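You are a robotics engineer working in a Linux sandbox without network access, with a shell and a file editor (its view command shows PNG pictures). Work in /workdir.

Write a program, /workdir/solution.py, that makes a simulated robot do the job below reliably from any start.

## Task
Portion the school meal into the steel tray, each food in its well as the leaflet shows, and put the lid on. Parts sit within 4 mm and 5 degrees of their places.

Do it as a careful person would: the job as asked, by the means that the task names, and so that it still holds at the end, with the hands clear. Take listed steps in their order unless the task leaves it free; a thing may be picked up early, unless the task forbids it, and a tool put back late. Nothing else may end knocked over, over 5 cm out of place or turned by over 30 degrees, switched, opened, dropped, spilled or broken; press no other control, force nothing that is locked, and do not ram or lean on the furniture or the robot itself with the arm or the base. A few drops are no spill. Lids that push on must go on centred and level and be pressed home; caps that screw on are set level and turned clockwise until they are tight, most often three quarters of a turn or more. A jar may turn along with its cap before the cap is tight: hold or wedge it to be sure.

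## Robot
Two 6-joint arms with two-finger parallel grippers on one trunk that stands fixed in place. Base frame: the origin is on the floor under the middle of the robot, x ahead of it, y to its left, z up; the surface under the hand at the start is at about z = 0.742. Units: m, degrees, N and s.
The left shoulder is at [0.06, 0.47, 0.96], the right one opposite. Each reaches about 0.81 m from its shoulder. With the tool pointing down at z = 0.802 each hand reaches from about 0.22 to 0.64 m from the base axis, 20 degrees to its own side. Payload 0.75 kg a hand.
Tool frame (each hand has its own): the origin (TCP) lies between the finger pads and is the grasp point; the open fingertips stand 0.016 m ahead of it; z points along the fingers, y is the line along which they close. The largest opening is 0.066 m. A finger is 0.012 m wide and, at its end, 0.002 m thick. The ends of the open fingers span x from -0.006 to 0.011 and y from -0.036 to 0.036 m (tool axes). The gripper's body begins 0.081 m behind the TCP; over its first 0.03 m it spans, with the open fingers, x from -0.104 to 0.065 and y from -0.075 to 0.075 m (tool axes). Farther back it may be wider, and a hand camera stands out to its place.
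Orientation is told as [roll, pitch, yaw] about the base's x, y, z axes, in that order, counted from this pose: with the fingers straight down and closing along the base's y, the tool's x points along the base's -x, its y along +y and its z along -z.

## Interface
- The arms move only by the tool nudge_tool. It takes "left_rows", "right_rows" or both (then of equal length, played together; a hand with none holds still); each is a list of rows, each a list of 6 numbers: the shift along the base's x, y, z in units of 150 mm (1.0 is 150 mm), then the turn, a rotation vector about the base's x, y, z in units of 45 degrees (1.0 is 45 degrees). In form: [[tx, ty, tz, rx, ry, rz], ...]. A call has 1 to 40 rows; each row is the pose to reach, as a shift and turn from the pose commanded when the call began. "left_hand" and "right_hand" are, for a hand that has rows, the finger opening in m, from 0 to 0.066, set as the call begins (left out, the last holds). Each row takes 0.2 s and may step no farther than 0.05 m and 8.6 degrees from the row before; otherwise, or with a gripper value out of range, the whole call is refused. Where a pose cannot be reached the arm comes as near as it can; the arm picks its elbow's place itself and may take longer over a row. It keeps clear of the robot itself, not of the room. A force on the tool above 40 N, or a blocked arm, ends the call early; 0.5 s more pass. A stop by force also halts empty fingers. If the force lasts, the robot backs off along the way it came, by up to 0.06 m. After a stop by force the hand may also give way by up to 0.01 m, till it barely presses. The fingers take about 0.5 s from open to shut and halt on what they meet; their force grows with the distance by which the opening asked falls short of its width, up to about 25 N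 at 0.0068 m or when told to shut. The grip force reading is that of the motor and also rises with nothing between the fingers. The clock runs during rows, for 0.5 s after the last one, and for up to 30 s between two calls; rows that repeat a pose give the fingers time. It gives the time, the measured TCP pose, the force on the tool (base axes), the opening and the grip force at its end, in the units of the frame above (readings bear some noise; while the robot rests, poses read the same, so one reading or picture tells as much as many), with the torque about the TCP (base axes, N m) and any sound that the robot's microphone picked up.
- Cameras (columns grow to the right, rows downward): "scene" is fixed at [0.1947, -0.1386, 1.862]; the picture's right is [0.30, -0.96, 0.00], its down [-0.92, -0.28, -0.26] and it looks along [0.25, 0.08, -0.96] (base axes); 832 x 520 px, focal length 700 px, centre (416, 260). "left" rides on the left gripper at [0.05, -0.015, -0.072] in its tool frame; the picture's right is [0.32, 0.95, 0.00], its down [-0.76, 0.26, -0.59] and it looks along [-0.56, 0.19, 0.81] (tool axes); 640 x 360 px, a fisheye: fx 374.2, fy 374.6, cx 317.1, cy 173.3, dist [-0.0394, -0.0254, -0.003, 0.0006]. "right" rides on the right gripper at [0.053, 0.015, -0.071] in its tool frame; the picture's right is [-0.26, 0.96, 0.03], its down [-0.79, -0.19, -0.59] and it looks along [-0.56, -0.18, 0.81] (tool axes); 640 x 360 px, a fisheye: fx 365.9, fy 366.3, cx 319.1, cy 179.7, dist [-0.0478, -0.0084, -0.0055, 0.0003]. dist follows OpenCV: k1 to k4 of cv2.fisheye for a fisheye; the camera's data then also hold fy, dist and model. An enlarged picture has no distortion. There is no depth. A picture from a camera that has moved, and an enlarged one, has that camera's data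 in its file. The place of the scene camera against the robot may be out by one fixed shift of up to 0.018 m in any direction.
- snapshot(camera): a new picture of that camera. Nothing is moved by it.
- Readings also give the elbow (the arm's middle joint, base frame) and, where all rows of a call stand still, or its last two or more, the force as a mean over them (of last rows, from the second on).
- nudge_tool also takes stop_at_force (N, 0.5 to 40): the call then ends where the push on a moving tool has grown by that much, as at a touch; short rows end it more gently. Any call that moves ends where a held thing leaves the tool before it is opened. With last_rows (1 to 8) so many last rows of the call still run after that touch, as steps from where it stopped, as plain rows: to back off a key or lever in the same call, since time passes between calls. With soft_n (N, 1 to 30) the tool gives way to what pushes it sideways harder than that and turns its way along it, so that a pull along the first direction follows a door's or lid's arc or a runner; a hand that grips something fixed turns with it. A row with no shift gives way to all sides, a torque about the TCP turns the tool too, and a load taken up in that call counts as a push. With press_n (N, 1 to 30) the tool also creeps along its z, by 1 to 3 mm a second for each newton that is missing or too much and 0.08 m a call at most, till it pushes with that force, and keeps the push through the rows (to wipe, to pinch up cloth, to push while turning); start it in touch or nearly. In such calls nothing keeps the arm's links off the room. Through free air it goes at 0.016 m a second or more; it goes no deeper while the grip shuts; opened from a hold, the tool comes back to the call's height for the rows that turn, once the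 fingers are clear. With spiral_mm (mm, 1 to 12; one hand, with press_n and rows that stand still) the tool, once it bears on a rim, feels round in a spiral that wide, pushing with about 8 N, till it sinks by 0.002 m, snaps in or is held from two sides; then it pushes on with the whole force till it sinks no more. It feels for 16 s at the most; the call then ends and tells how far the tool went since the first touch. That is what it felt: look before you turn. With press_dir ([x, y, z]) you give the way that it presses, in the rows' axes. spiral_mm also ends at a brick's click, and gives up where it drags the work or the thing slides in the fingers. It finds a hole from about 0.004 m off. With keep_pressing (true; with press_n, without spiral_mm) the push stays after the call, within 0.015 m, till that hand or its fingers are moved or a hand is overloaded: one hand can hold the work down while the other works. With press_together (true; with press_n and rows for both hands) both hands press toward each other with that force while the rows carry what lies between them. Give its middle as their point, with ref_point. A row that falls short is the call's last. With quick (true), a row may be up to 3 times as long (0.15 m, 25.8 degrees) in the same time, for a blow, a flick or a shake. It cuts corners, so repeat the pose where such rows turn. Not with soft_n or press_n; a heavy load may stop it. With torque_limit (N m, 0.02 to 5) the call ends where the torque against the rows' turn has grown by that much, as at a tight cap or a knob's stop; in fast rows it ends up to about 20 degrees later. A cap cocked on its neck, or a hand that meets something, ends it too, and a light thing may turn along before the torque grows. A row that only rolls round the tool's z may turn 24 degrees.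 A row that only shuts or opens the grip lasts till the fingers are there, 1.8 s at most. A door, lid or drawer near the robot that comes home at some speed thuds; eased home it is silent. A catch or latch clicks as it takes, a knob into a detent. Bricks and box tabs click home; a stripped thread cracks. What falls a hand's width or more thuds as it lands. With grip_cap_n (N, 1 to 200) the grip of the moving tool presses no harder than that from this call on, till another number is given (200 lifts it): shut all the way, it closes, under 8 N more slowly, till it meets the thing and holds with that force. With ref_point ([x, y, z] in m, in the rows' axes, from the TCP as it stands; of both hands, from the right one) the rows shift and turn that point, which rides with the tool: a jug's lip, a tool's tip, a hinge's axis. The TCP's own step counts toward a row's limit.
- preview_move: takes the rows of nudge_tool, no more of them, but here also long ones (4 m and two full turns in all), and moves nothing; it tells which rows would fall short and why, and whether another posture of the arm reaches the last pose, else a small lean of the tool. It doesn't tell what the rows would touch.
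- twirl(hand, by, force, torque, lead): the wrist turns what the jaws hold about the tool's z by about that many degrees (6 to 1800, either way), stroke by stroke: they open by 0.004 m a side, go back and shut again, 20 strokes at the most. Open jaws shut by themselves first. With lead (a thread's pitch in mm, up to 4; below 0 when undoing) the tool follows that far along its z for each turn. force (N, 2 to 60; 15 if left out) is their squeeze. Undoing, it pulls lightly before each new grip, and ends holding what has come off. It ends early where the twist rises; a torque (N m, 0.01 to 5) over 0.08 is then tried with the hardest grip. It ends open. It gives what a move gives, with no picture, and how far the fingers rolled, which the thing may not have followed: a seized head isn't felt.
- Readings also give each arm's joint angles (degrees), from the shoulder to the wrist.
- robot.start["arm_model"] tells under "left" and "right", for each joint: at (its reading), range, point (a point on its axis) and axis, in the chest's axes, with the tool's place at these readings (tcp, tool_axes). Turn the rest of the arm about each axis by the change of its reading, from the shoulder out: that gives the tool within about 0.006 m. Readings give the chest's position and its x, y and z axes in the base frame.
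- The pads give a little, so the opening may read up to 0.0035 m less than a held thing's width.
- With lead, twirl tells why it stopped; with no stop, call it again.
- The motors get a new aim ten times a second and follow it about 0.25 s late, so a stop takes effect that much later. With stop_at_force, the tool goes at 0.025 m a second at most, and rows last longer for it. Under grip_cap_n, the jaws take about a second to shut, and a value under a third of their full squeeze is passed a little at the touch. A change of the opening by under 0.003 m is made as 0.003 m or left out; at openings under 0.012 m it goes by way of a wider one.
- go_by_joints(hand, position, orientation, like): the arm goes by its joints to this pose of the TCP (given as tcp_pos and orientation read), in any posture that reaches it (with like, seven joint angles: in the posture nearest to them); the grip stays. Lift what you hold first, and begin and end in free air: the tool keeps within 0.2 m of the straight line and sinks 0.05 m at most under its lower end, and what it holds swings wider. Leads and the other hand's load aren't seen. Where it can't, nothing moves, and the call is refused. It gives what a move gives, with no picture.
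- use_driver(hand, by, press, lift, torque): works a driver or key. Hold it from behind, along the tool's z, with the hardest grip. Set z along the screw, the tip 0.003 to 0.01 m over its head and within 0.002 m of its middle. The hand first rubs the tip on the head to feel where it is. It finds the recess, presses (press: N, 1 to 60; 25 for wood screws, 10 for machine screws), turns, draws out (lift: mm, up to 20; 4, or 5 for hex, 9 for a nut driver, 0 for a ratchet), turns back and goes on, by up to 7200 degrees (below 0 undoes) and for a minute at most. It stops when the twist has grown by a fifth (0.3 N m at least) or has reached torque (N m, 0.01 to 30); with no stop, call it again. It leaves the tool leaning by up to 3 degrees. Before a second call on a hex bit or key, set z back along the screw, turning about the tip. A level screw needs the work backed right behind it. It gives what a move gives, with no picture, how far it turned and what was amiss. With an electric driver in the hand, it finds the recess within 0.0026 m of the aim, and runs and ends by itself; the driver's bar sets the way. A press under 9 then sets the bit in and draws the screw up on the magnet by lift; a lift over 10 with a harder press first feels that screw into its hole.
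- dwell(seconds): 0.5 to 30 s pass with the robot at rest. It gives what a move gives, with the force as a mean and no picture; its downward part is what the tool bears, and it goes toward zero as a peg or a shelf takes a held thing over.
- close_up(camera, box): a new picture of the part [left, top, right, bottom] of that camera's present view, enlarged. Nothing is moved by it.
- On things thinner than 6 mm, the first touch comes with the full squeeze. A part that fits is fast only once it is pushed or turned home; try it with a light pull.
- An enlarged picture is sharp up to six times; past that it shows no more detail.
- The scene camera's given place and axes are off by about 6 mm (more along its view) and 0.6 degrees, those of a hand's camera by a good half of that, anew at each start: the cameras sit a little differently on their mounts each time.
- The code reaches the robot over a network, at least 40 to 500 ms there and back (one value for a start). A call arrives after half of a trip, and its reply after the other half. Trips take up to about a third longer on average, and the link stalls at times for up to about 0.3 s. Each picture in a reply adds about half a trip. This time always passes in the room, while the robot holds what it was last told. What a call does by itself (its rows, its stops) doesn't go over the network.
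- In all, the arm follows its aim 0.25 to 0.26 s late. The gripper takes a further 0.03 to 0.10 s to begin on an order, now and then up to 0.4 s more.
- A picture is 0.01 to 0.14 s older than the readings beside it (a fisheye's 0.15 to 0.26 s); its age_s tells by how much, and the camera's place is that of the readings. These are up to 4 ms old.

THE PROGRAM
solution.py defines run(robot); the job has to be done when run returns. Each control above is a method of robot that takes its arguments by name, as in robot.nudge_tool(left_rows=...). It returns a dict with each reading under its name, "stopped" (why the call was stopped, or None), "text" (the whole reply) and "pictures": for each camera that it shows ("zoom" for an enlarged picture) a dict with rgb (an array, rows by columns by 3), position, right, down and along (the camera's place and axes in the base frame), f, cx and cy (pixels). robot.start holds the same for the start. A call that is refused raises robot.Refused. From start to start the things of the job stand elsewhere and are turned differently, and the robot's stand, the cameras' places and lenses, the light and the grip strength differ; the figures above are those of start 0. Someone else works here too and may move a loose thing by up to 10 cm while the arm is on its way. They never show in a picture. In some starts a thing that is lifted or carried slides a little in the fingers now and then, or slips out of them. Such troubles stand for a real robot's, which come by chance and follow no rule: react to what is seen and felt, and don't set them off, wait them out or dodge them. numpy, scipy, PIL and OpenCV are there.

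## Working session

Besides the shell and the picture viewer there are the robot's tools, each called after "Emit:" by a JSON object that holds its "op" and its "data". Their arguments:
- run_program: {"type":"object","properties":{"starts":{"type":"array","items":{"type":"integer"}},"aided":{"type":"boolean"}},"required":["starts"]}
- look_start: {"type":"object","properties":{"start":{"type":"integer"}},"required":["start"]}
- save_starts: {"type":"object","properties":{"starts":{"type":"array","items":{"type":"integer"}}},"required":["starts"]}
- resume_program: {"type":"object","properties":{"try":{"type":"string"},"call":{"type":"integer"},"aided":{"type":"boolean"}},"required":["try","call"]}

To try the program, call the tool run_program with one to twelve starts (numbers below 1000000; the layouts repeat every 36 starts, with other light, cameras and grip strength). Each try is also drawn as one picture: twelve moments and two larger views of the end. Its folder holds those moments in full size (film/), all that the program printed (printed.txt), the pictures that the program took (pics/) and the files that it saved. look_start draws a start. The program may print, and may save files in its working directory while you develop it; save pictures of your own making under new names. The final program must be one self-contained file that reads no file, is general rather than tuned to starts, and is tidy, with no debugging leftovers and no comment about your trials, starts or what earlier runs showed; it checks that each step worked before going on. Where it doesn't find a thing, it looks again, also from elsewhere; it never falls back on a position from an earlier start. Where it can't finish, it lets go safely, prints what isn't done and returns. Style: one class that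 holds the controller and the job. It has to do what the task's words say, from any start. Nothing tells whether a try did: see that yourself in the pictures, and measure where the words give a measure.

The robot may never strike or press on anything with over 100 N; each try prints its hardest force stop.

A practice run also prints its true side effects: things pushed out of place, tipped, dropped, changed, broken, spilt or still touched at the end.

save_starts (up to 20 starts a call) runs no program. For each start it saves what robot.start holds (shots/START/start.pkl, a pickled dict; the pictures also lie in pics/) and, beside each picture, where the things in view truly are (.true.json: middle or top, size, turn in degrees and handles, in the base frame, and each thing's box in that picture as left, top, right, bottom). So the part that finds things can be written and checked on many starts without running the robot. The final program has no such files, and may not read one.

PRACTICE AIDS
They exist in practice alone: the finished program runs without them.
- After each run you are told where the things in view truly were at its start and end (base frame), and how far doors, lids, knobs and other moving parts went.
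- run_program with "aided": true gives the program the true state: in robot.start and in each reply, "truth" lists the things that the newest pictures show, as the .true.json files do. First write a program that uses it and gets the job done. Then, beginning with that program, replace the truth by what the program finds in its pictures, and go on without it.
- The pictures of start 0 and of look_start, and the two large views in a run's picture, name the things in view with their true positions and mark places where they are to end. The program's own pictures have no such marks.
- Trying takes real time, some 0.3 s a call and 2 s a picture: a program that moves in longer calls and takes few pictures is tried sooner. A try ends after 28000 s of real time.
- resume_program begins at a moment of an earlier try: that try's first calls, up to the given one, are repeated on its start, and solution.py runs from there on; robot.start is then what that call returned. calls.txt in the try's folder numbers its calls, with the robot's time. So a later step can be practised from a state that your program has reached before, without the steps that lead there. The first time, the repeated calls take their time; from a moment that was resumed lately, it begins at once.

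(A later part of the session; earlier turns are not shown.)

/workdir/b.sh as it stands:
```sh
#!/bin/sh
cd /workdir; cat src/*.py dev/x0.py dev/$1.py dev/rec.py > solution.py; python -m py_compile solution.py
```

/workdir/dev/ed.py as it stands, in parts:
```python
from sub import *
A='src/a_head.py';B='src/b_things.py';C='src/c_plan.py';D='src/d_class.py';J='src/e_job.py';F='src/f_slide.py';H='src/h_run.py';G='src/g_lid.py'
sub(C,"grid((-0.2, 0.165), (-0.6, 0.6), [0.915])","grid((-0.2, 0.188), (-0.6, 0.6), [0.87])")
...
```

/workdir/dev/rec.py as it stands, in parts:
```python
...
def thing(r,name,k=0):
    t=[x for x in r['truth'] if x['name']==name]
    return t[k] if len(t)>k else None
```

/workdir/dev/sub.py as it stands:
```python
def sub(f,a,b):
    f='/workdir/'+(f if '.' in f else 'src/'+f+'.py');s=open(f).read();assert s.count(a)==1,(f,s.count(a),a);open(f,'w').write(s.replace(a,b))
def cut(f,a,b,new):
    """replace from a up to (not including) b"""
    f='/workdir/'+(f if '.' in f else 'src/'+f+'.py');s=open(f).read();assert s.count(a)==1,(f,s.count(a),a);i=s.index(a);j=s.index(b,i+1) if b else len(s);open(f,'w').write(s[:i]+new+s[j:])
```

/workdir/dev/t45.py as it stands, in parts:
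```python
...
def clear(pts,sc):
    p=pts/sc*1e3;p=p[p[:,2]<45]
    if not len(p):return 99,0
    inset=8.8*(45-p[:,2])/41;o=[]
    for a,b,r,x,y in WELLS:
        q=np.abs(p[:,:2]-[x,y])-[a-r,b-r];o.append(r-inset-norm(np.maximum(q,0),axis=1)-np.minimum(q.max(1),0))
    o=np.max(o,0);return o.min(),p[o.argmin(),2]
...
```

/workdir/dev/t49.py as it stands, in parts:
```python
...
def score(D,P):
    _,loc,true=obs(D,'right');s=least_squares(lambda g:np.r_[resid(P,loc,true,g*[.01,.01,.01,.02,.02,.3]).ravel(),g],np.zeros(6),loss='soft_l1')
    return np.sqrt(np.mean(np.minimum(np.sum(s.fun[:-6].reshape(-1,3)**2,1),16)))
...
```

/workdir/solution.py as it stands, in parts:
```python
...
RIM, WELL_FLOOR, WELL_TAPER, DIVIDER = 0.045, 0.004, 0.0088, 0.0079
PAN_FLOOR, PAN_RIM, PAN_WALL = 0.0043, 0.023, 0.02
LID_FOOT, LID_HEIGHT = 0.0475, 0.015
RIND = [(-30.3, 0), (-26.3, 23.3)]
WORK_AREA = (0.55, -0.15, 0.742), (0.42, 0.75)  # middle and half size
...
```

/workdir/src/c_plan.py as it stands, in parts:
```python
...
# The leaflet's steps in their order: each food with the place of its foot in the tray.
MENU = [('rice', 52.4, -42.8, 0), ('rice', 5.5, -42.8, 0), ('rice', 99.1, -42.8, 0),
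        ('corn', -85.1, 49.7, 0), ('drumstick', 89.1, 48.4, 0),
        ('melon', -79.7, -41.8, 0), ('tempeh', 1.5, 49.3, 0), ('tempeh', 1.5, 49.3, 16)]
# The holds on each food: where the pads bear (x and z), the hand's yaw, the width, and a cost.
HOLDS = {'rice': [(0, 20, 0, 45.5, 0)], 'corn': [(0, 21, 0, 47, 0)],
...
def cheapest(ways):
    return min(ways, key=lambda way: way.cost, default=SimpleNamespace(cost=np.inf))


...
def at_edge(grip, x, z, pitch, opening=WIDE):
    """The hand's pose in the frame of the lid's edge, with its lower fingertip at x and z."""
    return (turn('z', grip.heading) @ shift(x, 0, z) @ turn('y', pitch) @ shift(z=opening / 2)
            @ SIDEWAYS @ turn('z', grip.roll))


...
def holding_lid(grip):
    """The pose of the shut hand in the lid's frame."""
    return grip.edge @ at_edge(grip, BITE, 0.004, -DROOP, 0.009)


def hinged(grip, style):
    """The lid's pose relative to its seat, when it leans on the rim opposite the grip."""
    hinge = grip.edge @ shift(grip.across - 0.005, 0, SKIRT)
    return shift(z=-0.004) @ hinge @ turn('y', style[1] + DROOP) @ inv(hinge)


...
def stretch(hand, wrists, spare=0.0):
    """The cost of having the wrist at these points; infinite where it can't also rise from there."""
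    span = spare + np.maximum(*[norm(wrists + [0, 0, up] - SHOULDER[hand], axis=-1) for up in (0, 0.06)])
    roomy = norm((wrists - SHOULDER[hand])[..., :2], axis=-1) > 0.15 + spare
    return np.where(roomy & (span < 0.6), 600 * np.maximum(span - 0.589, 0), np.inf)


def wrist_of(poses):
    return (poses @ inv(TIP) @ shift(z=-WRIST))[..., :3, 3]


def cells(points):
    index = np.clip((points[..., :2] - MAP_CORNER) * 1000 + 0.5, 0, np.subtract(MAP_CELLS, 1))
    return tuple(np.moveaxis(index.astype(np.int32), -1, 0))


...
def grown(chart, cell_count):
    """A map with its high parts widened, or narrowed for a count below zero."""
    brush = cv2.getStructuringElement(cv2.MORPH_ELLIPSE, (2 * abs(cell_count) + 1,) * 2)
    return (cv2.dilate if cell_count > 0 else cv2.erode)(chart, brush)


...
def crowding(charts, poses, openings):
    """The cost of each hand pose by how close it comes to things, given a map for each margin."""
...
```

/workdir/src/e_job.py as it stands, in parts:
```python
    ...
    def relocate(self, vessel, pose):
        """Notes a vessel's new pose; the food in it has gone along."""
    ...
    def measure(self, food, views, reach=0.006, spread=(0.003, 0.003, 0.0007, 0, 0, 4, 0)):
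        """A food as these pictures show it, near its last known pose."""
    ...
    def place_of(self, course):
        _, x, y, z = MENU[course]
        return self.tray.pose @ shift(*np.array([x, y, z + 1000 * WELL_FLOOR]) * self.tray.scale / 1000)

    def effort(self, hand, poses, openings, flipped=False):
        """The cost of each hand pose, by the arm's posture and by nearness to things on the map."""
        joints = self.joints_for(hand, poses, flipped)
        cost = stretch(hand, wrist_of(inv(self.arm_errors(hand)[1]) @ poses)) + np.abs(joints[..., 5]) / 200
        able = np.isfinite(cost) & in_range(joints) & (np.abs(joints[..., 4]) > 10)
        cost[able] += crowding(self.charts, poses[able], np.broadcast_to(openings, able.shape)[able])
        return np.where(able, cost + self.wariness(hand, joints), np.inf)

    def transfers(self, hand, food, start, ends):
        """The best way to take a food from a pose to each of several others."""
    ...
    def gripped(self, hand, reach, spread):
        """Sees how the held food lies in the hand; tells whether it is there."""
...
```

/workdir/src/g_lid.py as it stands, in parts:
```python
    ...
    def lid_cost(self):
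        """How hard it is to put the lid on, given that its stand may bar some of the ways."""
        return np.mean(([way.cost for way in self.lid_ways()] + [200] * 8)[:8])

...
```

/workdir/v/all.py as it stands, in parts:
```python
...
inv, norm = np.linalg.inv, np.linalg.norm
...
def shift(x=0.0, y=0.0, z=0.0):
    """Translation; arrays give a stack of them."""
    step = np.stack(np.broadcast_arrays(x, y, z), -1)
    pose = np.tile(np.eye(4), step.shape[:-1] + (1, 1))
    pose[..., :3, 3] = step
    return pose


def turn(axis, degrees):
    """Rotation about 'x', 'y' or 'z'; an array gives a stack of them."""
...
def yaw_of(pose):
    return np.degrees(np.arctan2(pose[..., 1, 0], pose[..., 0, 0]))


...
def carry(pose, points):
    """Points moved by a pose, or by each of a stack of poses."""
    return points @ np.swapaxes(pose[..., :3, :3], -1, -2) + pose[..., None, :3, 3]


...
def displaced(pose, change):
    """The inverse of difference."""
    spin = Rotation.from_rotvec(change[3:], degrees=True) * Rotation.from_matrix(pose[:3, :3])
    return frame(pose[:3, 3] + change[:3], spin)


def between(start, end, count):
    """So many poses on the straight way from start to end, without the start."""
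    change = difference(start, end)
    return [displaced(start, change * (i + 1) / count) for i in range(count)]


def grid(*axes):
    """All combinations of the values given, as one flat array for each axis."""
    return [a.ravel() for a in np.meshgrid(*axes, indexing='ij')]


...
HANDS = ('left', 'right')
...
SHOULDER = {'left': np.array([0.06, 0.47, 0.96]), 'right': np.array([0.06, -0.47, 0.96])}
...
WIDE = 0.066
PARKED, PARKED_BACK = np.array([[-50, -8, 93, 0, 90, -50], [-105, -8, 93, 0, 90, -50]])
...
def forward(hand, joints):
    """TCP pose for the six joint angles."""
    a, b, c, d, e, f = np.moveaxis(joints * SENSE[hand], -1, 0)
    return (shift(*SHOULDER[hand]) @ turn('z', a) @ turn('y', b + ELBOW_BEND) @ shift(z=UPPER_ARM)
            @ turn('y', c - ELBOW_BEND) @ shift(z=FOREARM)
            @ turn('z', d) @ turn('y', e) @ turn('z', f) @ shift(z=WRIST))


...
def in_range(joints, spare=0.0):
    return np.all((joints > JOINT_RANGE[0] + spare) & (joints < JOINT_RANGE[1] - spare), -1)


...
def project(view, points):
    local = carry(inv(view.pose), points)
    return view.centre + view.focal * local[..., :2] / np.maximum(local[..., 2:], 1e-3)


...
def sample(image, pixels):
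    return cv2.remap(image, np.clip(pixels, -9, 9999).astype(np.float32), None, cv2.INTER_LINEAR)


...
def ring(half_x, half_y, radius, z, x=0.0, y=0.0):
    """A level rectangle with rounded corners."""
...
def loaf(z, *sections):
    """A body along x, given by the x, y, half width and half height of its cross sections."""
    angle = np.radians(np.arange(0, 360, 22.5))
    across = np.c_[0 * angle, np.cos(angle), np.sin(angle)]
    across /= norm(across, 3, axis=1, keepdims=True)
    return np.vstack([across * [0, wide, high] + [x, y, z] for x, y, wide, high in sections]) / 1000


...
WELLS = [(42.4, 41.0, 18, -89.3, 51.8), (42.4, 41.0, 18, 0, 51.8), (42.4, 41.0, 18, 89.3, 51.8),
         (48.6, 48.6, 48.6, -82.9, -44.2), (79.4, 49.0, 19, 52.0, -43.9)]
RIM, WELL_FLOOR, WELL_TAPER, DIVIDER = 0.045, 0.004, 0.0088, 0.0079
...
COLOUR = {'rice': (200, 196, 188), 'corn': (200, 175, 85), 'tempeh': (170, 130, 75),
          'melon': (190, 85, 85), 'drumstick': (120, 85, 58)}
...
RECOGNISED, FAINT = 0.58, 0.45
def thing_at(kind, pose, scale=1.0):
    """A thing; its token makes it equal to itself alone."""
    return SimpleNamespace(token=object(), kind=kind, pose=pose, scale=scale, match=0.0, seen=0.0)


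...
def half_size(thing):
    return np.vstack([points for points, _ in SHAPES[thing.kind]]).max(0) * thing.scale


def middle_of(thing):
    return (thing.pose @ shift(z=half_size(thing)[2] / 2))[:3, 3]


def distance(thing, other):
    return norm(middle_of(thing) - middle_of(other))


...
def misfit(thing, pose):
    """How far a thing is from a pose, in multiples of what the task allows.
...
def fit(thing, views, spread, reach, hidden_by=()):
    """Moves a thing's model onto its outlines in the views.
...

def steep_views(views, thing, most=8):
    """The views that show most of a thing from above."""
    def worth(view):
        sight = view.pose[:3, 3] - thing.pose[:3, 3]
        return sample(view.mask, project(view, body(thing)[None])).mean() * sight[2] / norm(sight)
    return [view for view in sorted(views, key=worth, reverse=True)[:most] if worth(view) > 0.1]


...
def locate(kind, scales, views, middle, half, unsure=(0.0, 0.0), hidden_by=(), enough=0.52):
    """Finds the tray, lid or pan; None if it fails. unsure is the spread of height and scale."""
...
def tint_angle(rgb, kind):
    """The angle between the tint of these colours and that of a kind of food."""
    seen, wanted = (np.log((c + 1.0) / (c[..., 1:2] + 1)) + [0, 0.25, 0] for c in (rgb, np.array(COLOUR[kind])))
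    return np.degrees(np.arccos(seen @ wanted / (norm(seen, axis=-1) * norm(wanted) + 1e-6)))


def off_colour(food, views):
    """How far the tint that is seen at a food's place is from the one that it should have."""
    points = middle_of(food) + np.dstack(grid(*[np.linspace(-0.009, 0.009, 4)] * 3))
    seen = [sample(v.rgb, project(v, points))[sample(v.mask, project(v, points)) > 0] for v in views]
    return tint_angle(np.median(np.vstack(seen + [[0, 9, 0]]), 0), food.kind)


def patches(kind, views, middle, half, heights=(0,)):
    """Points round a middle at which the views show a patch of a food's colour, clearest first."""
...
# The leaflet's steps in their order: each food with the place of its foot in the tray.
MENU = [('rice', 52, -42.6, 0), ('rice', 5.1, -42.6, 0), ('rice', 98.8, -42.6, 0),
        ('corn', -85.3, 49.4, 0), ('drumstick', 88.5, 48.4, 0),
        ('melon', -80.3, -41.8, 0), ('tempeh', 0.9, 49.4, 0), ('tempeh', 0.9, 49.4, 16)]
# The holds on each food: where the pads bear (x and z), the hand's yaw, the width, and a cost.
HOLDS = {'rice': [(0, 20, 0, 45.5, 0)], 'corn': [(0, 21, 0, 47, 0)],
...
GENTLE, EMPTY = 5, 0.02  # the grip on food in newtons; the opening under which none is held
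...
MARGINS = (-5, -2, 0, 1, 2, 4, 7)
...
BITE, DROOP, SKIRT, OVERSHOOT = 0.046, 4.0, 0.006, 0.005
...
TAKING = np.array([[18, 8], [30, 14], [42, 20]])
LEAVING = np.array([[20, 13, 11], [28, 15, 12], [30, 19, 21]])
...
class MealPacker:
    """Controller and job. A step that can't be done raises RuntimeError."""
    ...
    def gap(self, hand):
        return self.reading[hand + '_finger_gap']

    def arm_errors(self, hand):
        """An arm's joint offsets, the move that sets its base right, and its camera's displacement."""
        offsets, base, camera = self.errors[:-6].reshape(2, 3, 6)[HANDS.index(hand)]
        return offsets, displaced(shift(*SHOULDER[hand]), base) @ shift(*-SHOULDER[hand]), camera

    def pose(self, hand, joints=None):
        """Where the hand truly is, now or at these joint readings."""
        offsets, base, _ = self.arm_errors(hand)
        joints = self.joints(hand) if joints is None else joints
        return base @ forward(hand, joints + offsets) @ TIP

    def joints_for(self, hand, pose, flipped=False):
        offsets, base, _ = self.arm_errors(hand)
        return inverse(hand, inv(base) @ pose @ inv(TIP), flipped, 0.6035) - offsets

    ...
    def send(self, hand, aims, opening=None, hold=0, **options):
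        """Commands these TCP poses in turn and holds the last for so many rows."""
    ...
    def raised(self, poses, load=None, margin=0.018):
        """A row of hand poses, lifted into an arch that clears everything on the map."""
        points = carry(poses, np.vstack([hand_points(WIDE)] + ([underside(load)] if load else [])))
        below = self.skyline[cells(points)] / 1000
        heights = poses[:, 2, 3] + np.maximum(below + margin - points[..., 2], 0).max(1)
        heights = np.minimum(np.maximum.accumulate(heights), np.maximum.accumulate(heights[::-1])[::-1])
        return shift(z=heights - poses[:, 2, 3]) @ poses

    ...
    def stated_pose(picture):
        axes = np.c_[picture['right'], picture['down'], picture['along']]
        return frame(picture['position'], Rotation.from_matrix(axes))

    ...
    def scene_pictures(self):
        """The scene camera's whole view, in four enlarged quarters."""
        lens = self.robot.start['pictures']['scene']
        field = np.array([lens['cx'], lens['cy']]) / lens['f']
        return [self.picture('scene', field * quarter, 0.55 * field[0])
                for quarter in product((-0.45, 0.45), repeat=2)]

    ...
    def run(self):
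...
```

```bash
cd /workdir/dev && cat > e_.py <<'E'
from sub import *
import glob,re
R=r'''
@b:64-65
                  (loaf(14.3, (18, 1, 6.8, 6), (28, 1, 6.8, 6), (31.5, 1, 5.2, 5),
                        (35, 1, 1.5, 1.5)), 'warm')]}
@b:313
    seen, wanted = (np.log((colour + 1.0) / (colour[..., 1:2] + 1)) + [0, 0.25, 0]
                    for colour in (rgb, np.array(COLOUR[kind])))
@b:320
    seen = [sample(view.rgb, project(view, points))[sample(view.mask, project(view, points)) > 0]
            for view in views]
@b:329-331
        alike = sum(trust * np.exp(-(tint_angle(rgb, kind) / 22) ** 2)
                    * np.minimum(rgb[..., 0] / COLOUR[kind][0], 1) for rgb, trust in plan.layers)
        alike /= sum(trust for _, trust in plan.layers) + 0.01
        spot, surround = (ndimage.gaussian_filter(alike, width) for width in (3.5, 10))
        scores.append(spot - 0.6 * surround)
@b:365
        alone = all(distance(food, other) > 0.025 for other in taken)
        if worth > RECOGNISED and food.kind in kinds and alone:
@c:12-13
         'drumstick': [(x, z, yaw, 45, cost)
                       for x, z, cost in ((-14, 15.5, 0), (-14, 16.5, 8), (-9, 18, 24))
                       for yaw in (0, 180)],
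@c:19
CROWDING = np.array([np.inf, 140, 45, 25, 15, 8, 3, 0])  # cost by the number of margins kept
@c:22
SLIDES = 0.07 * np.sinh(np.linspace(-1.9, 1.9, 31))
TRAY_TURNS = 33 * np.sinh(np.linspace(-2, 2, 27))
@c:50
    """Hand poses on a food, in rows that are alike by its symmetry; each row's width and cost."""
@c:86-87
    return [SimpleNamespace(edge=turn('z', side[i]) @ shift(-depth[i], along[i]),
                            across=2 * depth[i], heading=heading[i], roll=roll[i],
@c:101-103
    inward = np.array([-0.03, BITE * np.cos(slope), BITE])
    up = np.array([-0.01, -0.004 - BITE * np.sin(slope), 0.0028 * style[1] - 0.014])
    return grip.edge @ at_edge(grip, inward, up, style[[0, 0, 1]])
@c:118-120
    """Hand poses in the seat's frame: holding the lid hinged up, lowered, at its edge, and clear.

    The hand pitches down only at the end, since the lid would slide inward on a steep finger."""
@c:140-141
    """The cost of having the wrist at these points; infinite where it can't rise from there."""
    span = spare + np.maximum(*[norm(wrists + [0, 0, up] - SHOULDER[hand], axis=-1)
                                for up in (0, 0.06)])
@c:173
                hollows = [ring(a - inset, b - inset, r - inset, z, x, y)
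                           for a, b, r, x, y in WELLS]
@c:195
    """Maps of the table top and of the ground's height, on which unknown things count as tall."""
@c:203
    area = (green > 0.6).astype(np.uint8) | grown(known, 25)
    parts, _ = ndimage.label(grown(grown(area, -15), 15))
@d:14-16
        # An arm on the scene camera's side parks farther back, out of its view.
        eye = robot.start['pictures']['scene']['position']
        self.parking = {hand: PARKED_BACK if eye[1] / SHOULDER[hand][1] > 1.35 else PARKED
                        for hand in HANDS}
@d:20-21
        self.held = dict.fromkeys(HANDS)  # the thing in each hand, posed in the hand's frame
        self.errand = None, None  # the hand that was last sent somewhere, and to which posture
        self.mishaps = []  # the errands that ended in trouble
@d:39
        """An arm's joint offsets, the move that sets its base right, and its camera's error."""
@d:88-89
        shifts, spins = norm(steps[:, :3], axis=1), norm(steps[:, 3:], axis=1)
        count = int(20 * max(shifts.max() / 0.046, spins.max() / 8)) + 2
        self.send(hand, forward(hand, np.linspace(start, end, count)[1:]), **options)
@d:92
        """Joint angles along straight lines through the goals; None if the arm can't follow."""
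@d:144
        rising, falling = np.maximum.accumulate(heights), np.maximum.accumulate(heights[::-1])[::-1]
        heights = np.minimum(rising, falling)
@d:253
            stated = self.stated_pose(self.robot.start['pictures'][camera])
            eye = displaced(stated, self.errors[-6:])
@d:263
        """Joint angles that show a point to the hand's camera, beside the fingers, from above."""
@d:286
        """Two pictures from above, with the hand turned between them, and one of the scene."""
@d:333
        """Makes the fingers grey in the hands' pictures, and the scene's colours agree."""
@e:12
        """Finds lid, tray and pan anywhere on a table of that height, if known, and maps it."""
@e:59-60
            kind, scales = vessel.kind, [vessel.scale]
            found = (locate(kind, scales, views, foot, (0.3, 0.3), unsure, cover, enough)
                     or locate(kind, scales, views + self.scene_pictures(),
@e:72
            nearer = norm(middle_of(other) - eye) < norm(middle_of(food) - eye)
            return nearer and distance(other, food) > 0.03
@e:96-97
                there = (seen.match > (FAINT if food.kind == 'rice' else RECOGNISED)
                         and seen.seen > 0.5 and off_colour(seen, views) < 42)
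@e:136
        spots = spots[(self.table_top & (self.ground == self.ground.min()))[cells(spots)] > 0]
        heights = np.arange(-0.02, 0.03, 0.008)
@e:140
            for point in patches(kind, views, spot, (0.04, 0.04), heights)[:2]:
@e:162
        foot = np.array([x, y, z]) / 1000 + [0, 0, WELL_FLOOR]
        return self.tray.pose @ shift(*foot * self.tray.scale)
@e:167-169
        wrists = wrist_of(inv(self.arm_errors(hand)[1]) @ poses)
        cost = stretch(hand, wrists) + np.abs(joints[..., 5]) / 200
        able = np.isfinite(cost) & in_range(joints) & (np.abs(joints[..., 4]) > 10)
        openings = np.broadcast_to(openings, able.shape)
        cost[able] += crowding(self.charts, poses[able], openings[able])
@e:193
        loop = cv2.convexHull(points[:, :2].copy(), returnPoints=False).ravel()
        edge = carry(poses, 1.1 * points[loop])
@e:225
                roomiest = ends[np.argsort(-room)[:400:5]]
                for way in self.transfers('left', other, other.pose, roomiest):
@e:231
        """The transfer that lays a fallen food in the pan so that it can then be set upright."""
@e:235
        remote = norm(free[:, :3, 3] - SHOULDER['left'], axis=1)
        spots = free[np.argsort(remote)[::len(free) // 5 + 1]]
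@e:237
        ways = [cheapest(pair)
                for pair in zip(*[self.transfers(hand, food, start, ends) for hand in HANDS])]
@e:250-251
        expected = thing_at(held.kind, view.hand_pose @ held.pose, held.scale)
        seen = self.measure(expected, [view], reach, spread)
@e:269
        costs = crowding(self.charts, np.array([grip] * 4), openings)
        costs = np.minimum(costs, [400, 300, 200, 100])
@e:274
        for lower in (0.0003, 0.001, 0.0015):  # too high a grip would slip off a round flank
@e:296
        if self.gap(hand) < EMPTY or not any(self.gripped(hand, reach, reach * spread)
                                             for reach in (0.006, 0.02)):
@e:316
        """Moves a food as planned and sees how it lies; on trouble, it goes back where it was."""
@f:29
        """The cost of each path by its length, its turn and its end's overhang at the edge."""
@f:32
        length, spin = norm(change[:, :3, 3], axis=1), np.abs(yaw_of(change))
        return 150 * length + 0.2 * spin + 100 * (1 - borne)
@f:72
        """For each hand, the least cost of gripping a food among things, after each move of all."""
@f:75-76
        charts, count = [grown(chart, margin) for margin in MARGINS], grips.shape[1]
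        cost = np.repeat(cost, count) + crowding(charts, hands, np.repeat(widths + 0.005, count))
@f:78
        return [np.min(stretch(hand, wrists, 0.006) + cost[cost < 70], 1, initial=300)
                for hand in HANDS]
@f:82
        meal = [thing_at(kind, self.place_of(course), self.tray.scale)
                for course, (kind, *_) in enumerate(MENU)]
@f:96
            weight = 1 / len(wanted) if food in wanted else 0.3
            total += weight * np.minimum(right, 0.5 * left + relay)
@f:100
        """Slides a vessel along the best of these paths, unless that is to stay; tells if it did.
@f:130-131
            reach = np.abs(carry(inv(tray.pose), rims)[..., :2])
            apart = np.any(reach > half_size(tray)[:2] + 0.016, 2).all(1)
            return np.min(fetching[apart], initial=fetching[0]) - fetching.min() + self.lid_cost()
@g:23-26
                first = shift(z=0.04) @ taking[i, take[i].argmin(), -1]
                last = seat @ leaving[i, leave[i].argmin(), 0]
                held = thing_at('lid', inv(holding_lid(grips[i])), 1.06 * self.lid.scale)
                poses = self.raised(np.array([first] + between(first, last, 8)), held)
                joints = self.joints_for('right', poses, flipped)
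@g:30-32
                        cost=grips[i].cost + take[i].min() + leave[i].min() + turning / 4,
                        grip=grips[i], seat=seat, flipped=flipped,
                        taking=TAKING[take[i].argmin()], leaving=LEAVING[leave[i].argmin()]))
@g:41
        lifted = shift(z=0.05) @ poses
        joints = self.joints_for('right', np.concatenate([poses, lifted], 2), flipped)
@g:44
        exact, lower = (self.effort('right', shift(z=-sag) @ poses, WIDE, flipped).max(2)
                        for sag in (0, 0.009))
@g:48
        """Looks under the lid for a place that its stand leaves free; the hand waits there."""
@g:50
        inward, across = np.linspace(0, BITE + 0.012, 15), np.linspace(-0.02, 0.02, 11)
        strip = np.transpose(grid(inward, across, [0]))
@g:100
        """Takes the lid and leans it on the tray's far rim; on trouble, it is put back."""
@g:109
        inward = (way.seat @ way.grip.edge)[:3, 0]
        goal = shift(*OVERSHOOT * inward) @ way.seat @ hinged(way.grip, way.leaving)
@g:129
        """Draws the lid back till its skirt hooks on the far rim, and lets it off the finger."""
@g:156
        """Brings the shut right hand over the first of these points; gives its poses at them."""
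@g:172
        nudged = self.pose('right', joints + np.eye(6))
        levers = (nudged - self.pose('right'))[:, 2, 3] / np.radians(1)
@g:203
            offset = (self.lid.pose - self.tray.pose)[:2, 3]
            self.relocate(self.tray, shift(*offset) @ self.tray.pose)
@h:9-10
        spread = (0.004, 0.004, 0.006, 0, 0, 1, 0.02)
        tray = fit(self.tray, steep_views(near, self.tray), spread, 0.006, [self.lid])
@h:40
        """The next transfer toward serving one of these foods; None if a vessel was moved."""
@h:76
            turned = abs(yaw_of(inv(self.pan.pose) @ self.pan_home))
            if misfit(self.pan, self.pan_home) < 5 and turned < 18:
'''
E=[]
for blk in R.split('\n@')[1:]:
    h,*body=blk.rstrip('\n').split('\n');f,r=h.split(':');r=list(map(int,r.split('-')));E.append((f,r[0],r[-1],body))
for f,a,b,body in sorted(E,reverse=True):
    p=glob.glob('/workdir/src/%s_*.py'%f)[0];L=open(p).read().split('\n');assert any(len(x)>100 for x in L[a-1:b]) and not any('#DEV' in x for x in L[a-1:b]),(f,a);L[a-1:b]=body;open(p,'w').write('\n'.join(L))
cut('c_plan',"MENU = [","# The holds","""MENU = [('rice', 52, -42.6, 0), ('rice', 5.1, -42.6, 0), ('rice', 98.8, -42.6, 0),
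        ('corn', -85.3, 49.4, 0), ('drumstick', 88.5, 48.4, 0),
        ('melon', -80.3, -41.8, 0), ('tempeh', 0.9, 49.4, 0), ('tempeh', 0.9, 49.4, 16)]
""")
cut('b_things','def steep_views','    return [view for view in sorted','''def steepness(view, thing):
    """1 for a view from straight above a thing, 0 for one from its side."""
    sight = view.pose[:3, 3] - thing.pose[:3, 3]
    return sight[2] / norm(sight)


def steep_views(views, thing, most=8):
    """The views that show most of a thing from above."""
    def worth(view):
        return sample(view.mask, project(view, body(thing)[None])).mean() * steepness(view, thing)
''')
E
python e_.py; cd ..; cat src/*.py | grep -v '#DEV' | awk 'length>100'
cat > f.sh <<'E'
#!/bin/sh
cd /workdir; (cat src/*.py | grep -v '#DEV'; printf '\n\ndef run(robot):\n    MealPacker(robot).run()\n') > ${1:-solution.py}; python -m py_compile ${1:-solution.py}
E
chmod +x f.sh; ./f.sh v/final.py; diff <(cat v/src_c10a/*.py) <(cat src/*.py) | grep '^<' | awk 'length<=102' | cut -c1-110
python - <<'E'
import ast,collections,re
s=open('v/final.py').read();t=ast.parse(s)
use=collections.Counter(n.id for n in ast.walk(t) if isinstance(n,ast.Name) and isinstance(n.ctx,ast.Load))+collections.Counter(n.attr for n in ast.walk(t) if isinstance(n,ast.Attribute) and isinstance(n.ctx,ast.Load))
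d={n.id for n in ast.walk(t) if isinstance(n,ast.Name) and isinstance(n.ctx,ast.Store)}|{n.name for n in ast.walk(t) if isinstance(n,(ast.FunctionDef,ast.alias))}|{n.attr for n in ast.walk(t) if isinstance(n,ast.Attribute) and isinstance(n.ctx,ast.Store)}
print('unused',[x for x in d if not use[x]])
for f in ast.walk(t):
    if isinstance(f,ast.FunctionDef):
        st={n.id for n in ast.walk(f) if isinstance(n,ast.Name) and isinstance(n.ctx,ast.Store)}|{a.arg for a in f.args.args};ld={n.id for n in ast.walk(f) if isinstance(n,ast.Name) and isinstance(n.ctx,ast.Load)}
        if st-ld-{'_'}:print(f.name,st-ld)
E
```

```text
<                    'warm')]}
<         sight = view.pose[:3, 3] - thing.pose[:3, 3]
<         return sample(view.mask, project(view, body(thing)[None])).mean() * sight[2] / norm(sight)
<                     for rgb, trust in plan.layers) / (sum(trust for _, trust in plan.layers) + 0.01)
<                             heading=heading[i], roll=roll[i],
<     return grip.edge @ at_edge(
<         grip, np.array([-0.03, BITE * np.cos(slope), BITE]),
<     The hand style down only at the end, since the lid would slide inward on a steep finger."""
<     def confirm(self, vessel, views=None, hidden_by=(), within=0.005):
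<         """Makes sure that a vessel has not been moved; gives its pose as the pictures show it.
<         The test eases with each mishap, lest a poor view should halt the job for good."""
<         ease = 1 + len(self.mishaps) / 4
<         if seen.seen > 0.15 and (seen.match < 0.3 + 0.2 / ease or moved > within * ease):
<                      or locate(vessel.kind, [vessel.scale], views + self.scene_pictures(),
<             posture, tray = view.joints, self.confirm(self.tray, [view], within=0.008)
<                          and off_colour(seen, views) < 42)
<                             spread)
<         cost = np.repeat(cost, grips.shape[1]) + crowding(
<                 first = shift(z=0.04) @ first
<                         seat=seat, flipped=flipped, taking=TAKING[take[i].argmin()],
<                         leaving=LEAVING[leave[i].argmin()]))
<         """Sees by the scene camera how the lid lies in the hand."""
<             if (seen.match > 0.52 or seen.seen < 0.15) and self.gap('right') > 0.002:
<                 held.pose = inv(self.pose('right')) @ seen.pose
<                    [self.lid])
unused ['numpy', '__init__', 'PAN_WALL', 'LID_HEIGHT', '_']
search {'score'}
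```

```bash
cd /workdir/dev && cat > e_.py <<'E'
from sub import *
sub('b_things','PAN_FLOOR, PAN_RIM, PAN_WALL = 0.0043, 0.023, 0.02\nLID_FOOT, LID_HEIGHT = 0.0475, 0.015\n','PAN_FLOOR, PAN_RIM = 0.0043, 0.023\nLID_FOOT = 0.0475  # over the table, on its stand\n')
cut('dev/score.py','MENU=[','def err',"MENU=[('rice',51.6,-42.4,0),('rice',4.6,-42.4,0),('rice',98.2,-42.4,0),('corn',-85.8,49.4,0),('drumstick',87.8,48.6,0),('melon',-80.8,-41.7,0),('tempeh',0.5,49.5,0),('tempeh',0.5,49.5,16)]\n")
E
python e_.py; cd ..
./b.sh x5; df -h /workdir | tail -1
```

```text
/dev/vda        252G   20G   62G  25% /
```

Emit:
{"op": "run_program", "data": {"starts": [2,507,510,512,514,522], "aided": true}}

```text
start 2: the program ran to its end; ended at 1987 s after 771 calls; force stops 0; side effects: none; picture: runs/043_start2/film.png
truly, at the start (base frame, m): school meal tray middle [0.593, -0.12, 0.768], turned -64.0 degrees; rice round middle [0.362, 0.231, 0.769], turned -65.0 degrees; rice round middle [0.351, 0.123, 0.769], turned -179.0 degrees; rice round middle [0.377, 0.051, 0.769], turned -37.0 degrees; tempeh block middle [0.437, 0.239, 0.759], turned -47.0 degrees; tempeh block middle [0.449, 0.168, 0.759], turned 152.0 degrees; fried drumstick middle [0.589, 0.154, 0.765], turned 119.0 degrees; corn cob piece middle [0.492, 0.113, 0.768], turned 27.0 degrees; watermelon piece middle [0.527, 0.262, 0.762], turned 177.0 degrees; school meal tray lid middle [0.741, -0.439, 0.799], turned -24.0 degrees; serving pan middle [0.468, 0.173, 0.758], turned -73.0 degrees
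truly, at the end (base frame, m): school meal tray middle [0.514, -0.166, 0.768], turned 22.0 degrees; rice round middle [0.517, -0.064, 0.767], turned -58.0 degrees; rice round middle [0.55, -0.148, 0.767], turned -125.0 degrees; rice round middle [0.532, -0.105, 0.767], turned -66.0 degrees; tempeh block middle [0.471, -0.183, 0.773], turned 110.0 degrees; tempeh block middle [0.47, -0.183, 0.758], turned 111.0 degrees; fried drumstick middle [0.44, -0.105, 0.764], turned 112.0 degrees; corn cob piece middle [0.501, -0.26, 0.767], turned 11.0 degrees; watermelon piece middle [0.582, -0.223, 0.761], turned 22.0 degrees; school meal tray lid middle [0.516, -0.163, 0.791], turned 22.0 degrees
The meal is packed.

start 507: the program ran to its end; ended at 1834 s after 678 calls; force stops 0; side effects: none; picture: runs/043_start507/film.png
truly, at the start (base frame, m): school meal tray middle [0.589, -0.205, 0.766], turned 7.0 degrees; rice round middle [0.346, 0.169, 0.767], turned -84.0 degrees; rice round middle [0.353, 0.057, 0.767], turned -65.0 degrees; rice round middle [0.462, 0.016, 0.767], turned 8.0 degrees; tempeh block middle [0.454, 0.156, 0.757], turned -166.0 degrees; tempeh block middle [0.436, 0.089, 0.757], turned -114.0 degrees; fried drumstick middle [0.55, 0.165, 0.763], turned 114.0 degrees; corn cob piece middle [0.368, -0.023, 0.766], turned 179.0 degrees; watermelon piece middle [0.538, 0.027, 0.76], turned 112.0 degrees; school meal tray lid middle [0.534, -0.544, 0.798], turned 113.0 degrees; serving pan middle [0.447, 0.084, 0.756], turned -82.0 degrees; serving glove box middle [0.784, 0.235, 0.774], turned -129.0 degrees
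truly, at the end (base frame, m): school meal tray middle [0.544, -0.231, 0.766], turned 22.0 degrees; rice round middle [0.546, -0.129, 0.766], turned -38.0 degrees; rice round middle [0.562, -0.17, 0.766], turned -77.0 degrees; rice round middle [0.581, -0.211, 0.766], turned -128.0 degrees; tempeh block middle [0.501, -0.25, 0.756], turned 111.0 degrees; tempeh block middle [0.502, -0.248, 0.772], turned 110.0 degrees; fried drumstick middle [0.47, -0.17, 0.762], turned 112.0 degrees; corn cob piece middle [0.532, -0.325, 0.765], turned 12.0 degrees; school meal tray lid middle [0.545, -0.233, 0.79], turned -158.0 degrees
The meal is packed.

start 510: the program ran to its end; ended at 2313 s after 995 calls; force stops 0; side effects: none; picture: runs/043_start510/film.png
truly, at the start (base frame, m): school meal tray middle [0.525, -0.151, 0.752], turned -80.0 degrees; rice round middle [0.514, 0.091, 0.752], turned 128.0 degrees; rice round middle [0.424, 0.104, 0.752], turned -23.0 degrees; rice round middle [0.434, 0.025, 0.752], turned 121.0 degrees; tempeh block middle [0.472, 0.199, 0.742], turned -31.0 degrees; tempeh block middle [0.489, 0.141, 0.742], turned 15.0 degrees; fried drumstick middle [0.557, 0.209, 0.748], turned 67.0 degrees; corn cob piece middle [0.381, 0.178, 0.751], turned 39.0 degrees; watermelon piece middle [0.589, 0.141, 0.745], turned -16.0 degrees; school meal tray lid middle [0.575, -0.437, 0.783], turned 127.0 degrees; serving pan middle [0.489, 0.141, 0.741], turned -73.0 degrees
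truly, at the end (base frame, m): school meal tray middle [0.489, -0.216, 0.752], turned -38.0 degrees; rice round middle [0.579, -0.166, 0.751], turned 66.0 degrees; rice round middle [0.525, -0.238, 0.751], turned 129.0 degrees; rice round middle [0.55, -0.204, 0.751], turned 136.0 degrees; tempeh block middle [0.45, -0.188, 0.741], turned -130.0 degrees; tempeh block middle [0.452, -0.187, 0.757], turned 51.0 degrees; fried drumstick middle [0.508, -0.12, 0.748], turned 52.0 degrees; corn cob piece middle [0.4, -0.251, 0.75], turned -10.0 degrees; watermelon piece middle [0.471, -0.301, 0.745], turned -38.0 degrees; school meal tray lid middle [0.488, -0.216, 0.775], turned 142.0 degrees
The meal is packed.

start 512: the program ran to its end; ended at 1934 s after 790 calls; force stops 0; side effects: none; picture: runs/043_start512/film.png
truly, at the start (base frame, m): school meal tray middle [0.454, -0.199, 0.759], turned 22.0 degrees; rice round middle [0.494, 0.079, 0.759], turned 106.0 degrees; rice round middle [0.396, 0.13, 0.759], turned 67.0 degrees; rice round middle [0.415, 0.065, 0.759], turned 88.0 degrees; tempeh block middle [0.497, 0.228, 0.749], turned 46.0 degrees; tempeh block middle [0.503, 0.156, 0.749], turned -81.0 degrees; fried drumstick middle [0.571, 0.122, 0.756], turned -53.0 degrees; corn cob piece middle [0.383, 0.202, 0.758], turned -70.0 degrees; watermelon piece middle [0.589, 0.197, 0.752], turned -169.0 degrees; school meal tray lid middle [0.529, -0.516, 0.791], turned 30.0 degrees; serving pan middle [0.502, 0.145, 0.748], turned -79.0 degrees; serving glove box middle [0.73, 0.316, 0.767], turned -46.0 degrees
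truly, at the end (base frame, m): school meal tray middle [0.456, -0.196, 0.759], turned 21.0 degrees; rice round middle [0.46, -0.093, 0.758], turned 141.0 degrees; rice round middle [0.493, -0.176, 0.758], turned -84.0 degrees; rice round middle [0.475, -0.136, 0.758], turned 63.0 degrees; tempeh block middle [0.41, -0.214, 0.749], turned -68.0 degrees; tempeh block middle [0.412, -0.214, 0.765], turned 110.0 degrees; fried drumstick middle [0.383, -0.133, 0.755], turned 111.0 degrees; corn cob piece middle [0.443, -0.291, 0.757], turned -79.0 degrees; watermelon piece middle [0.523, -0.255, 0.752], turned 22.0 degrees; school meal tray lid middle [0.457, -0.193, 0.783], turned 21.0 degrees
The meal is packed.

start 514: the program ran to its end; ended at 1442 s after 589 calls; force stops 0; side effects: none; picture: runs/043_start514/film.png
truly, at the start (base frame, m): school meal tray middle [0.528, -0.22, 0.758], turned 89.0 degrees; rice round middle [0.313, 0.14, 0.758], turned -143.0 degrees; rice round middle [0.313, 0.068, 0.758], turned -7.0 degrees; rice round middle [0.427, -0.032, 0.758], turned -86.0 degrees; tempeh block middle [0.409, 0.155, 0.748], turned -45.0 degrees; tempeh block middle [0.414, 0.068, 0.748], turned 109.0 degrees; fried drumstick middle [0.533, 0.116, 0.755], turned -106.0 degrees; corn cob piece middle [0.349, -0.006, 0.757], turned 101.0 degrees; watermelon piece middle [0.509, 0.029, 0.751], turned 36.0 degrees; school meal tray lid middle [0.644, -0.557, 0.79], turned 98.0 degrees; serving pan middle [0.433, 0.074, 0.747], turned -85.0 degrees
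truly, at the end (base frame, m): school meal tray middle [0.523, -0.216, 0.758], turned 88.0 degrees; rice round middle [0.426, -0.172, 0.757], turned -43.0 degrees; rice round middle [0.519, -0.173, 0.757], turned -60.0 degrees; rice round middle [0.475, -0.173, 0.757], turned -105.0 degrees; tempeh block middle [0.522, -0.266, 0.747], turned 177.0 degrees; tempeh block middle [0.52, -0.266, 0.763], turned -3.0 degrees; fried drumstick middle [0.434, -0.264, 0.754], turned 179.0 degrees; corn cob piece middle [0.609, -0.268, 0.756], turned -9.0 degrees; watermelon piece middle [0.606, -0.176, 0.75], turned 89.0 degrees; school meal tray lid middle [0.522, -0.219, 0.782], turned 88.0 degrees
The meal is packed.

start 522: the program ran to its end; ended at 1804 s after 699 calls; force stops 0; side effects: none; picture: runs/043_start522/film.png
truly, at the start (base frame, m): school meal tray middle [0.518, -0.24, 0.753], turned 25.0 degrees; rice round middle [0.423, 0.162, 0.752], turned 67.0 degrees; rice round middle [0.427, 0.067, 0.752], turned -153.0 degrees; rice round middle [0.427, 0.006, 0.752], turned -116.0 degrees; tempeh block middle [0.505, 0.198, 0.742], turned -87.0 degrees; tempeh block middle [0.515, 0.096, 0.742], turned 124.0 degrees; fried drumstick middle [0.591, 0.18, 0.749], turned -106.0 degrees; corn cob piece middle [0.543, 0.018, 0.751], turned -87.0 degrees; watermelon piece middle [0.623, 0.072, 0.746], turned -54.0 degrees; school meal tray lid middle [0.537, -0.594, 0.785], turned 10.0 degrees; serving pan middle [0.52, 0.107, 0.74], turned -77.0 degrees
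truly, at the end (base frame, m): school meal tray middle [0.509, -0.243, 0.753], turned 18.0 degrees; rice round middle [0.519, -0.137, 0.752], turned 98.0 degrees; rice round middle [0.549, -0.225, 0.752], turned 87.0 degrees; rice round middle [0.533, -0.18, 0.752], turned -131.0 degrees; tempeh block middle [0.463, -0.259, 0.758], turned 109.0 degrees; tempeh block middle [0.461, -0.26, 0.742], turned 106.0 degrees; fried drumstick middle [0.436, -0.176, 0.749], turned 109.0 degrees; watermelon piece middle [0.576, -0.308, 0.745], turned 19.0 degrees; school meal tray lid middle [0.51, -0.243, 0.777], turned 19.0 degrees
The meal is packed.
```

```bash
cd /workdir/dev; python score.py $(cd ..; ls -d runs/043*); cd ..; for d in runs/043*; do echo $d $(grep -c ' == ' $d/say.txt) transfers $(grep -c pushed $d/say.txt) pushes $(grep -c ' slide ' $d/say.txt) slides; grep -E 'TROUBLE| home ' $d/say.txt | cut -c1-100; done
```

```text
043_start2 r1.0 r1.4 r1.2 c0.3 t1.4/2 t0.5/1 m1.7/0 d1.0/0 l3.6/0
043_start507 r0.9 r1.2 r1.1 c1.2 t2.1/1 t2.3/2 m1.2/0 d1.0/0 l2.2/0
043_start510 r1.2 r0.8 r3.2 c1.2 t2.4/2 t1.2/1 m2.4/0 d3.7/0 l1.0/0
043_start512 r1.3 r1.0 r2.4 c2.0 t1.4/1 t1.7/1 m0.8/1 d1.9/0 l3.2/0
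043_start514 r1.8 r1.0 r2.4 c2.0 t1.3/1 t0.9/1 m1.4/1 d2.5/1 l3.2/0
043_start522 r1.6 r0.8 r0.7 c2.7 t2.0/1 t2.0/2 m1.7/1 d2.5/1 l1.0/1
rice 18 [-0.5  0.5  0. ] [1.1 0.9 0. ]
corn 6 [-0.4 -1.   0. ] [0.9 1.1 0. ]
tempeh 12 [-1.  -0.4 -1. ] [0.9 1.  1. ]
melon 6 [-0.5 -0.5  0.5] [0.5 1.4 0.5]
drumstick 6 [-0.3 -0.8  0.3] [1.3 1.7 0.5]
runs/043_start2 16 transfers 1 pushes 1 slides
767 home [2.0, -3.0, 37.9, 0.0, 0.0, 0.0] tray [-2.4, -3.5, 0.0, 0.0, 0.0, -0.2]
runs/043_start507 13 transfers 1 pushes 1 slides
674 home [-2.2, -0.2, 38.9, 0.0, 0.0, 0.0] tray [0.4, 2.6, 0.0, 0.0, 0.0, -0.1]
runs/043_start510 23 transfers 0 pushes 1 slides
991 home [-0.6, 0.8, 38.0, 0.0, -0.0, 0.0] tray [1.9, -0.2, 0.0, 0.0, 0.0, -0.5]
runs/043_start512 17 transfers 1 pushes 0 slides
786 home [2.4, -2.0, 39.1, 0.0, 0.0, 0.0] tray [0.4, -2.4, 0.0, 0.0, 0.0, -0.5]
runs/043_start514 13 transfers 0 pushes 0 slides
585 home [0.9, 3.0, 39.5, 0.0, 0.0, 0.0] tray [1.7, 2.6, 0.0, 0.0, 0.0, -1.0]
runs/043_start522 15 transfers 0 pushes 2 slides
695 home [-0.3, -1.0, 39.6, 0.0, 0.0, 1.0] tray [0.1, 0.5, 0.0, 0.0, 0.0, -1.2]
```

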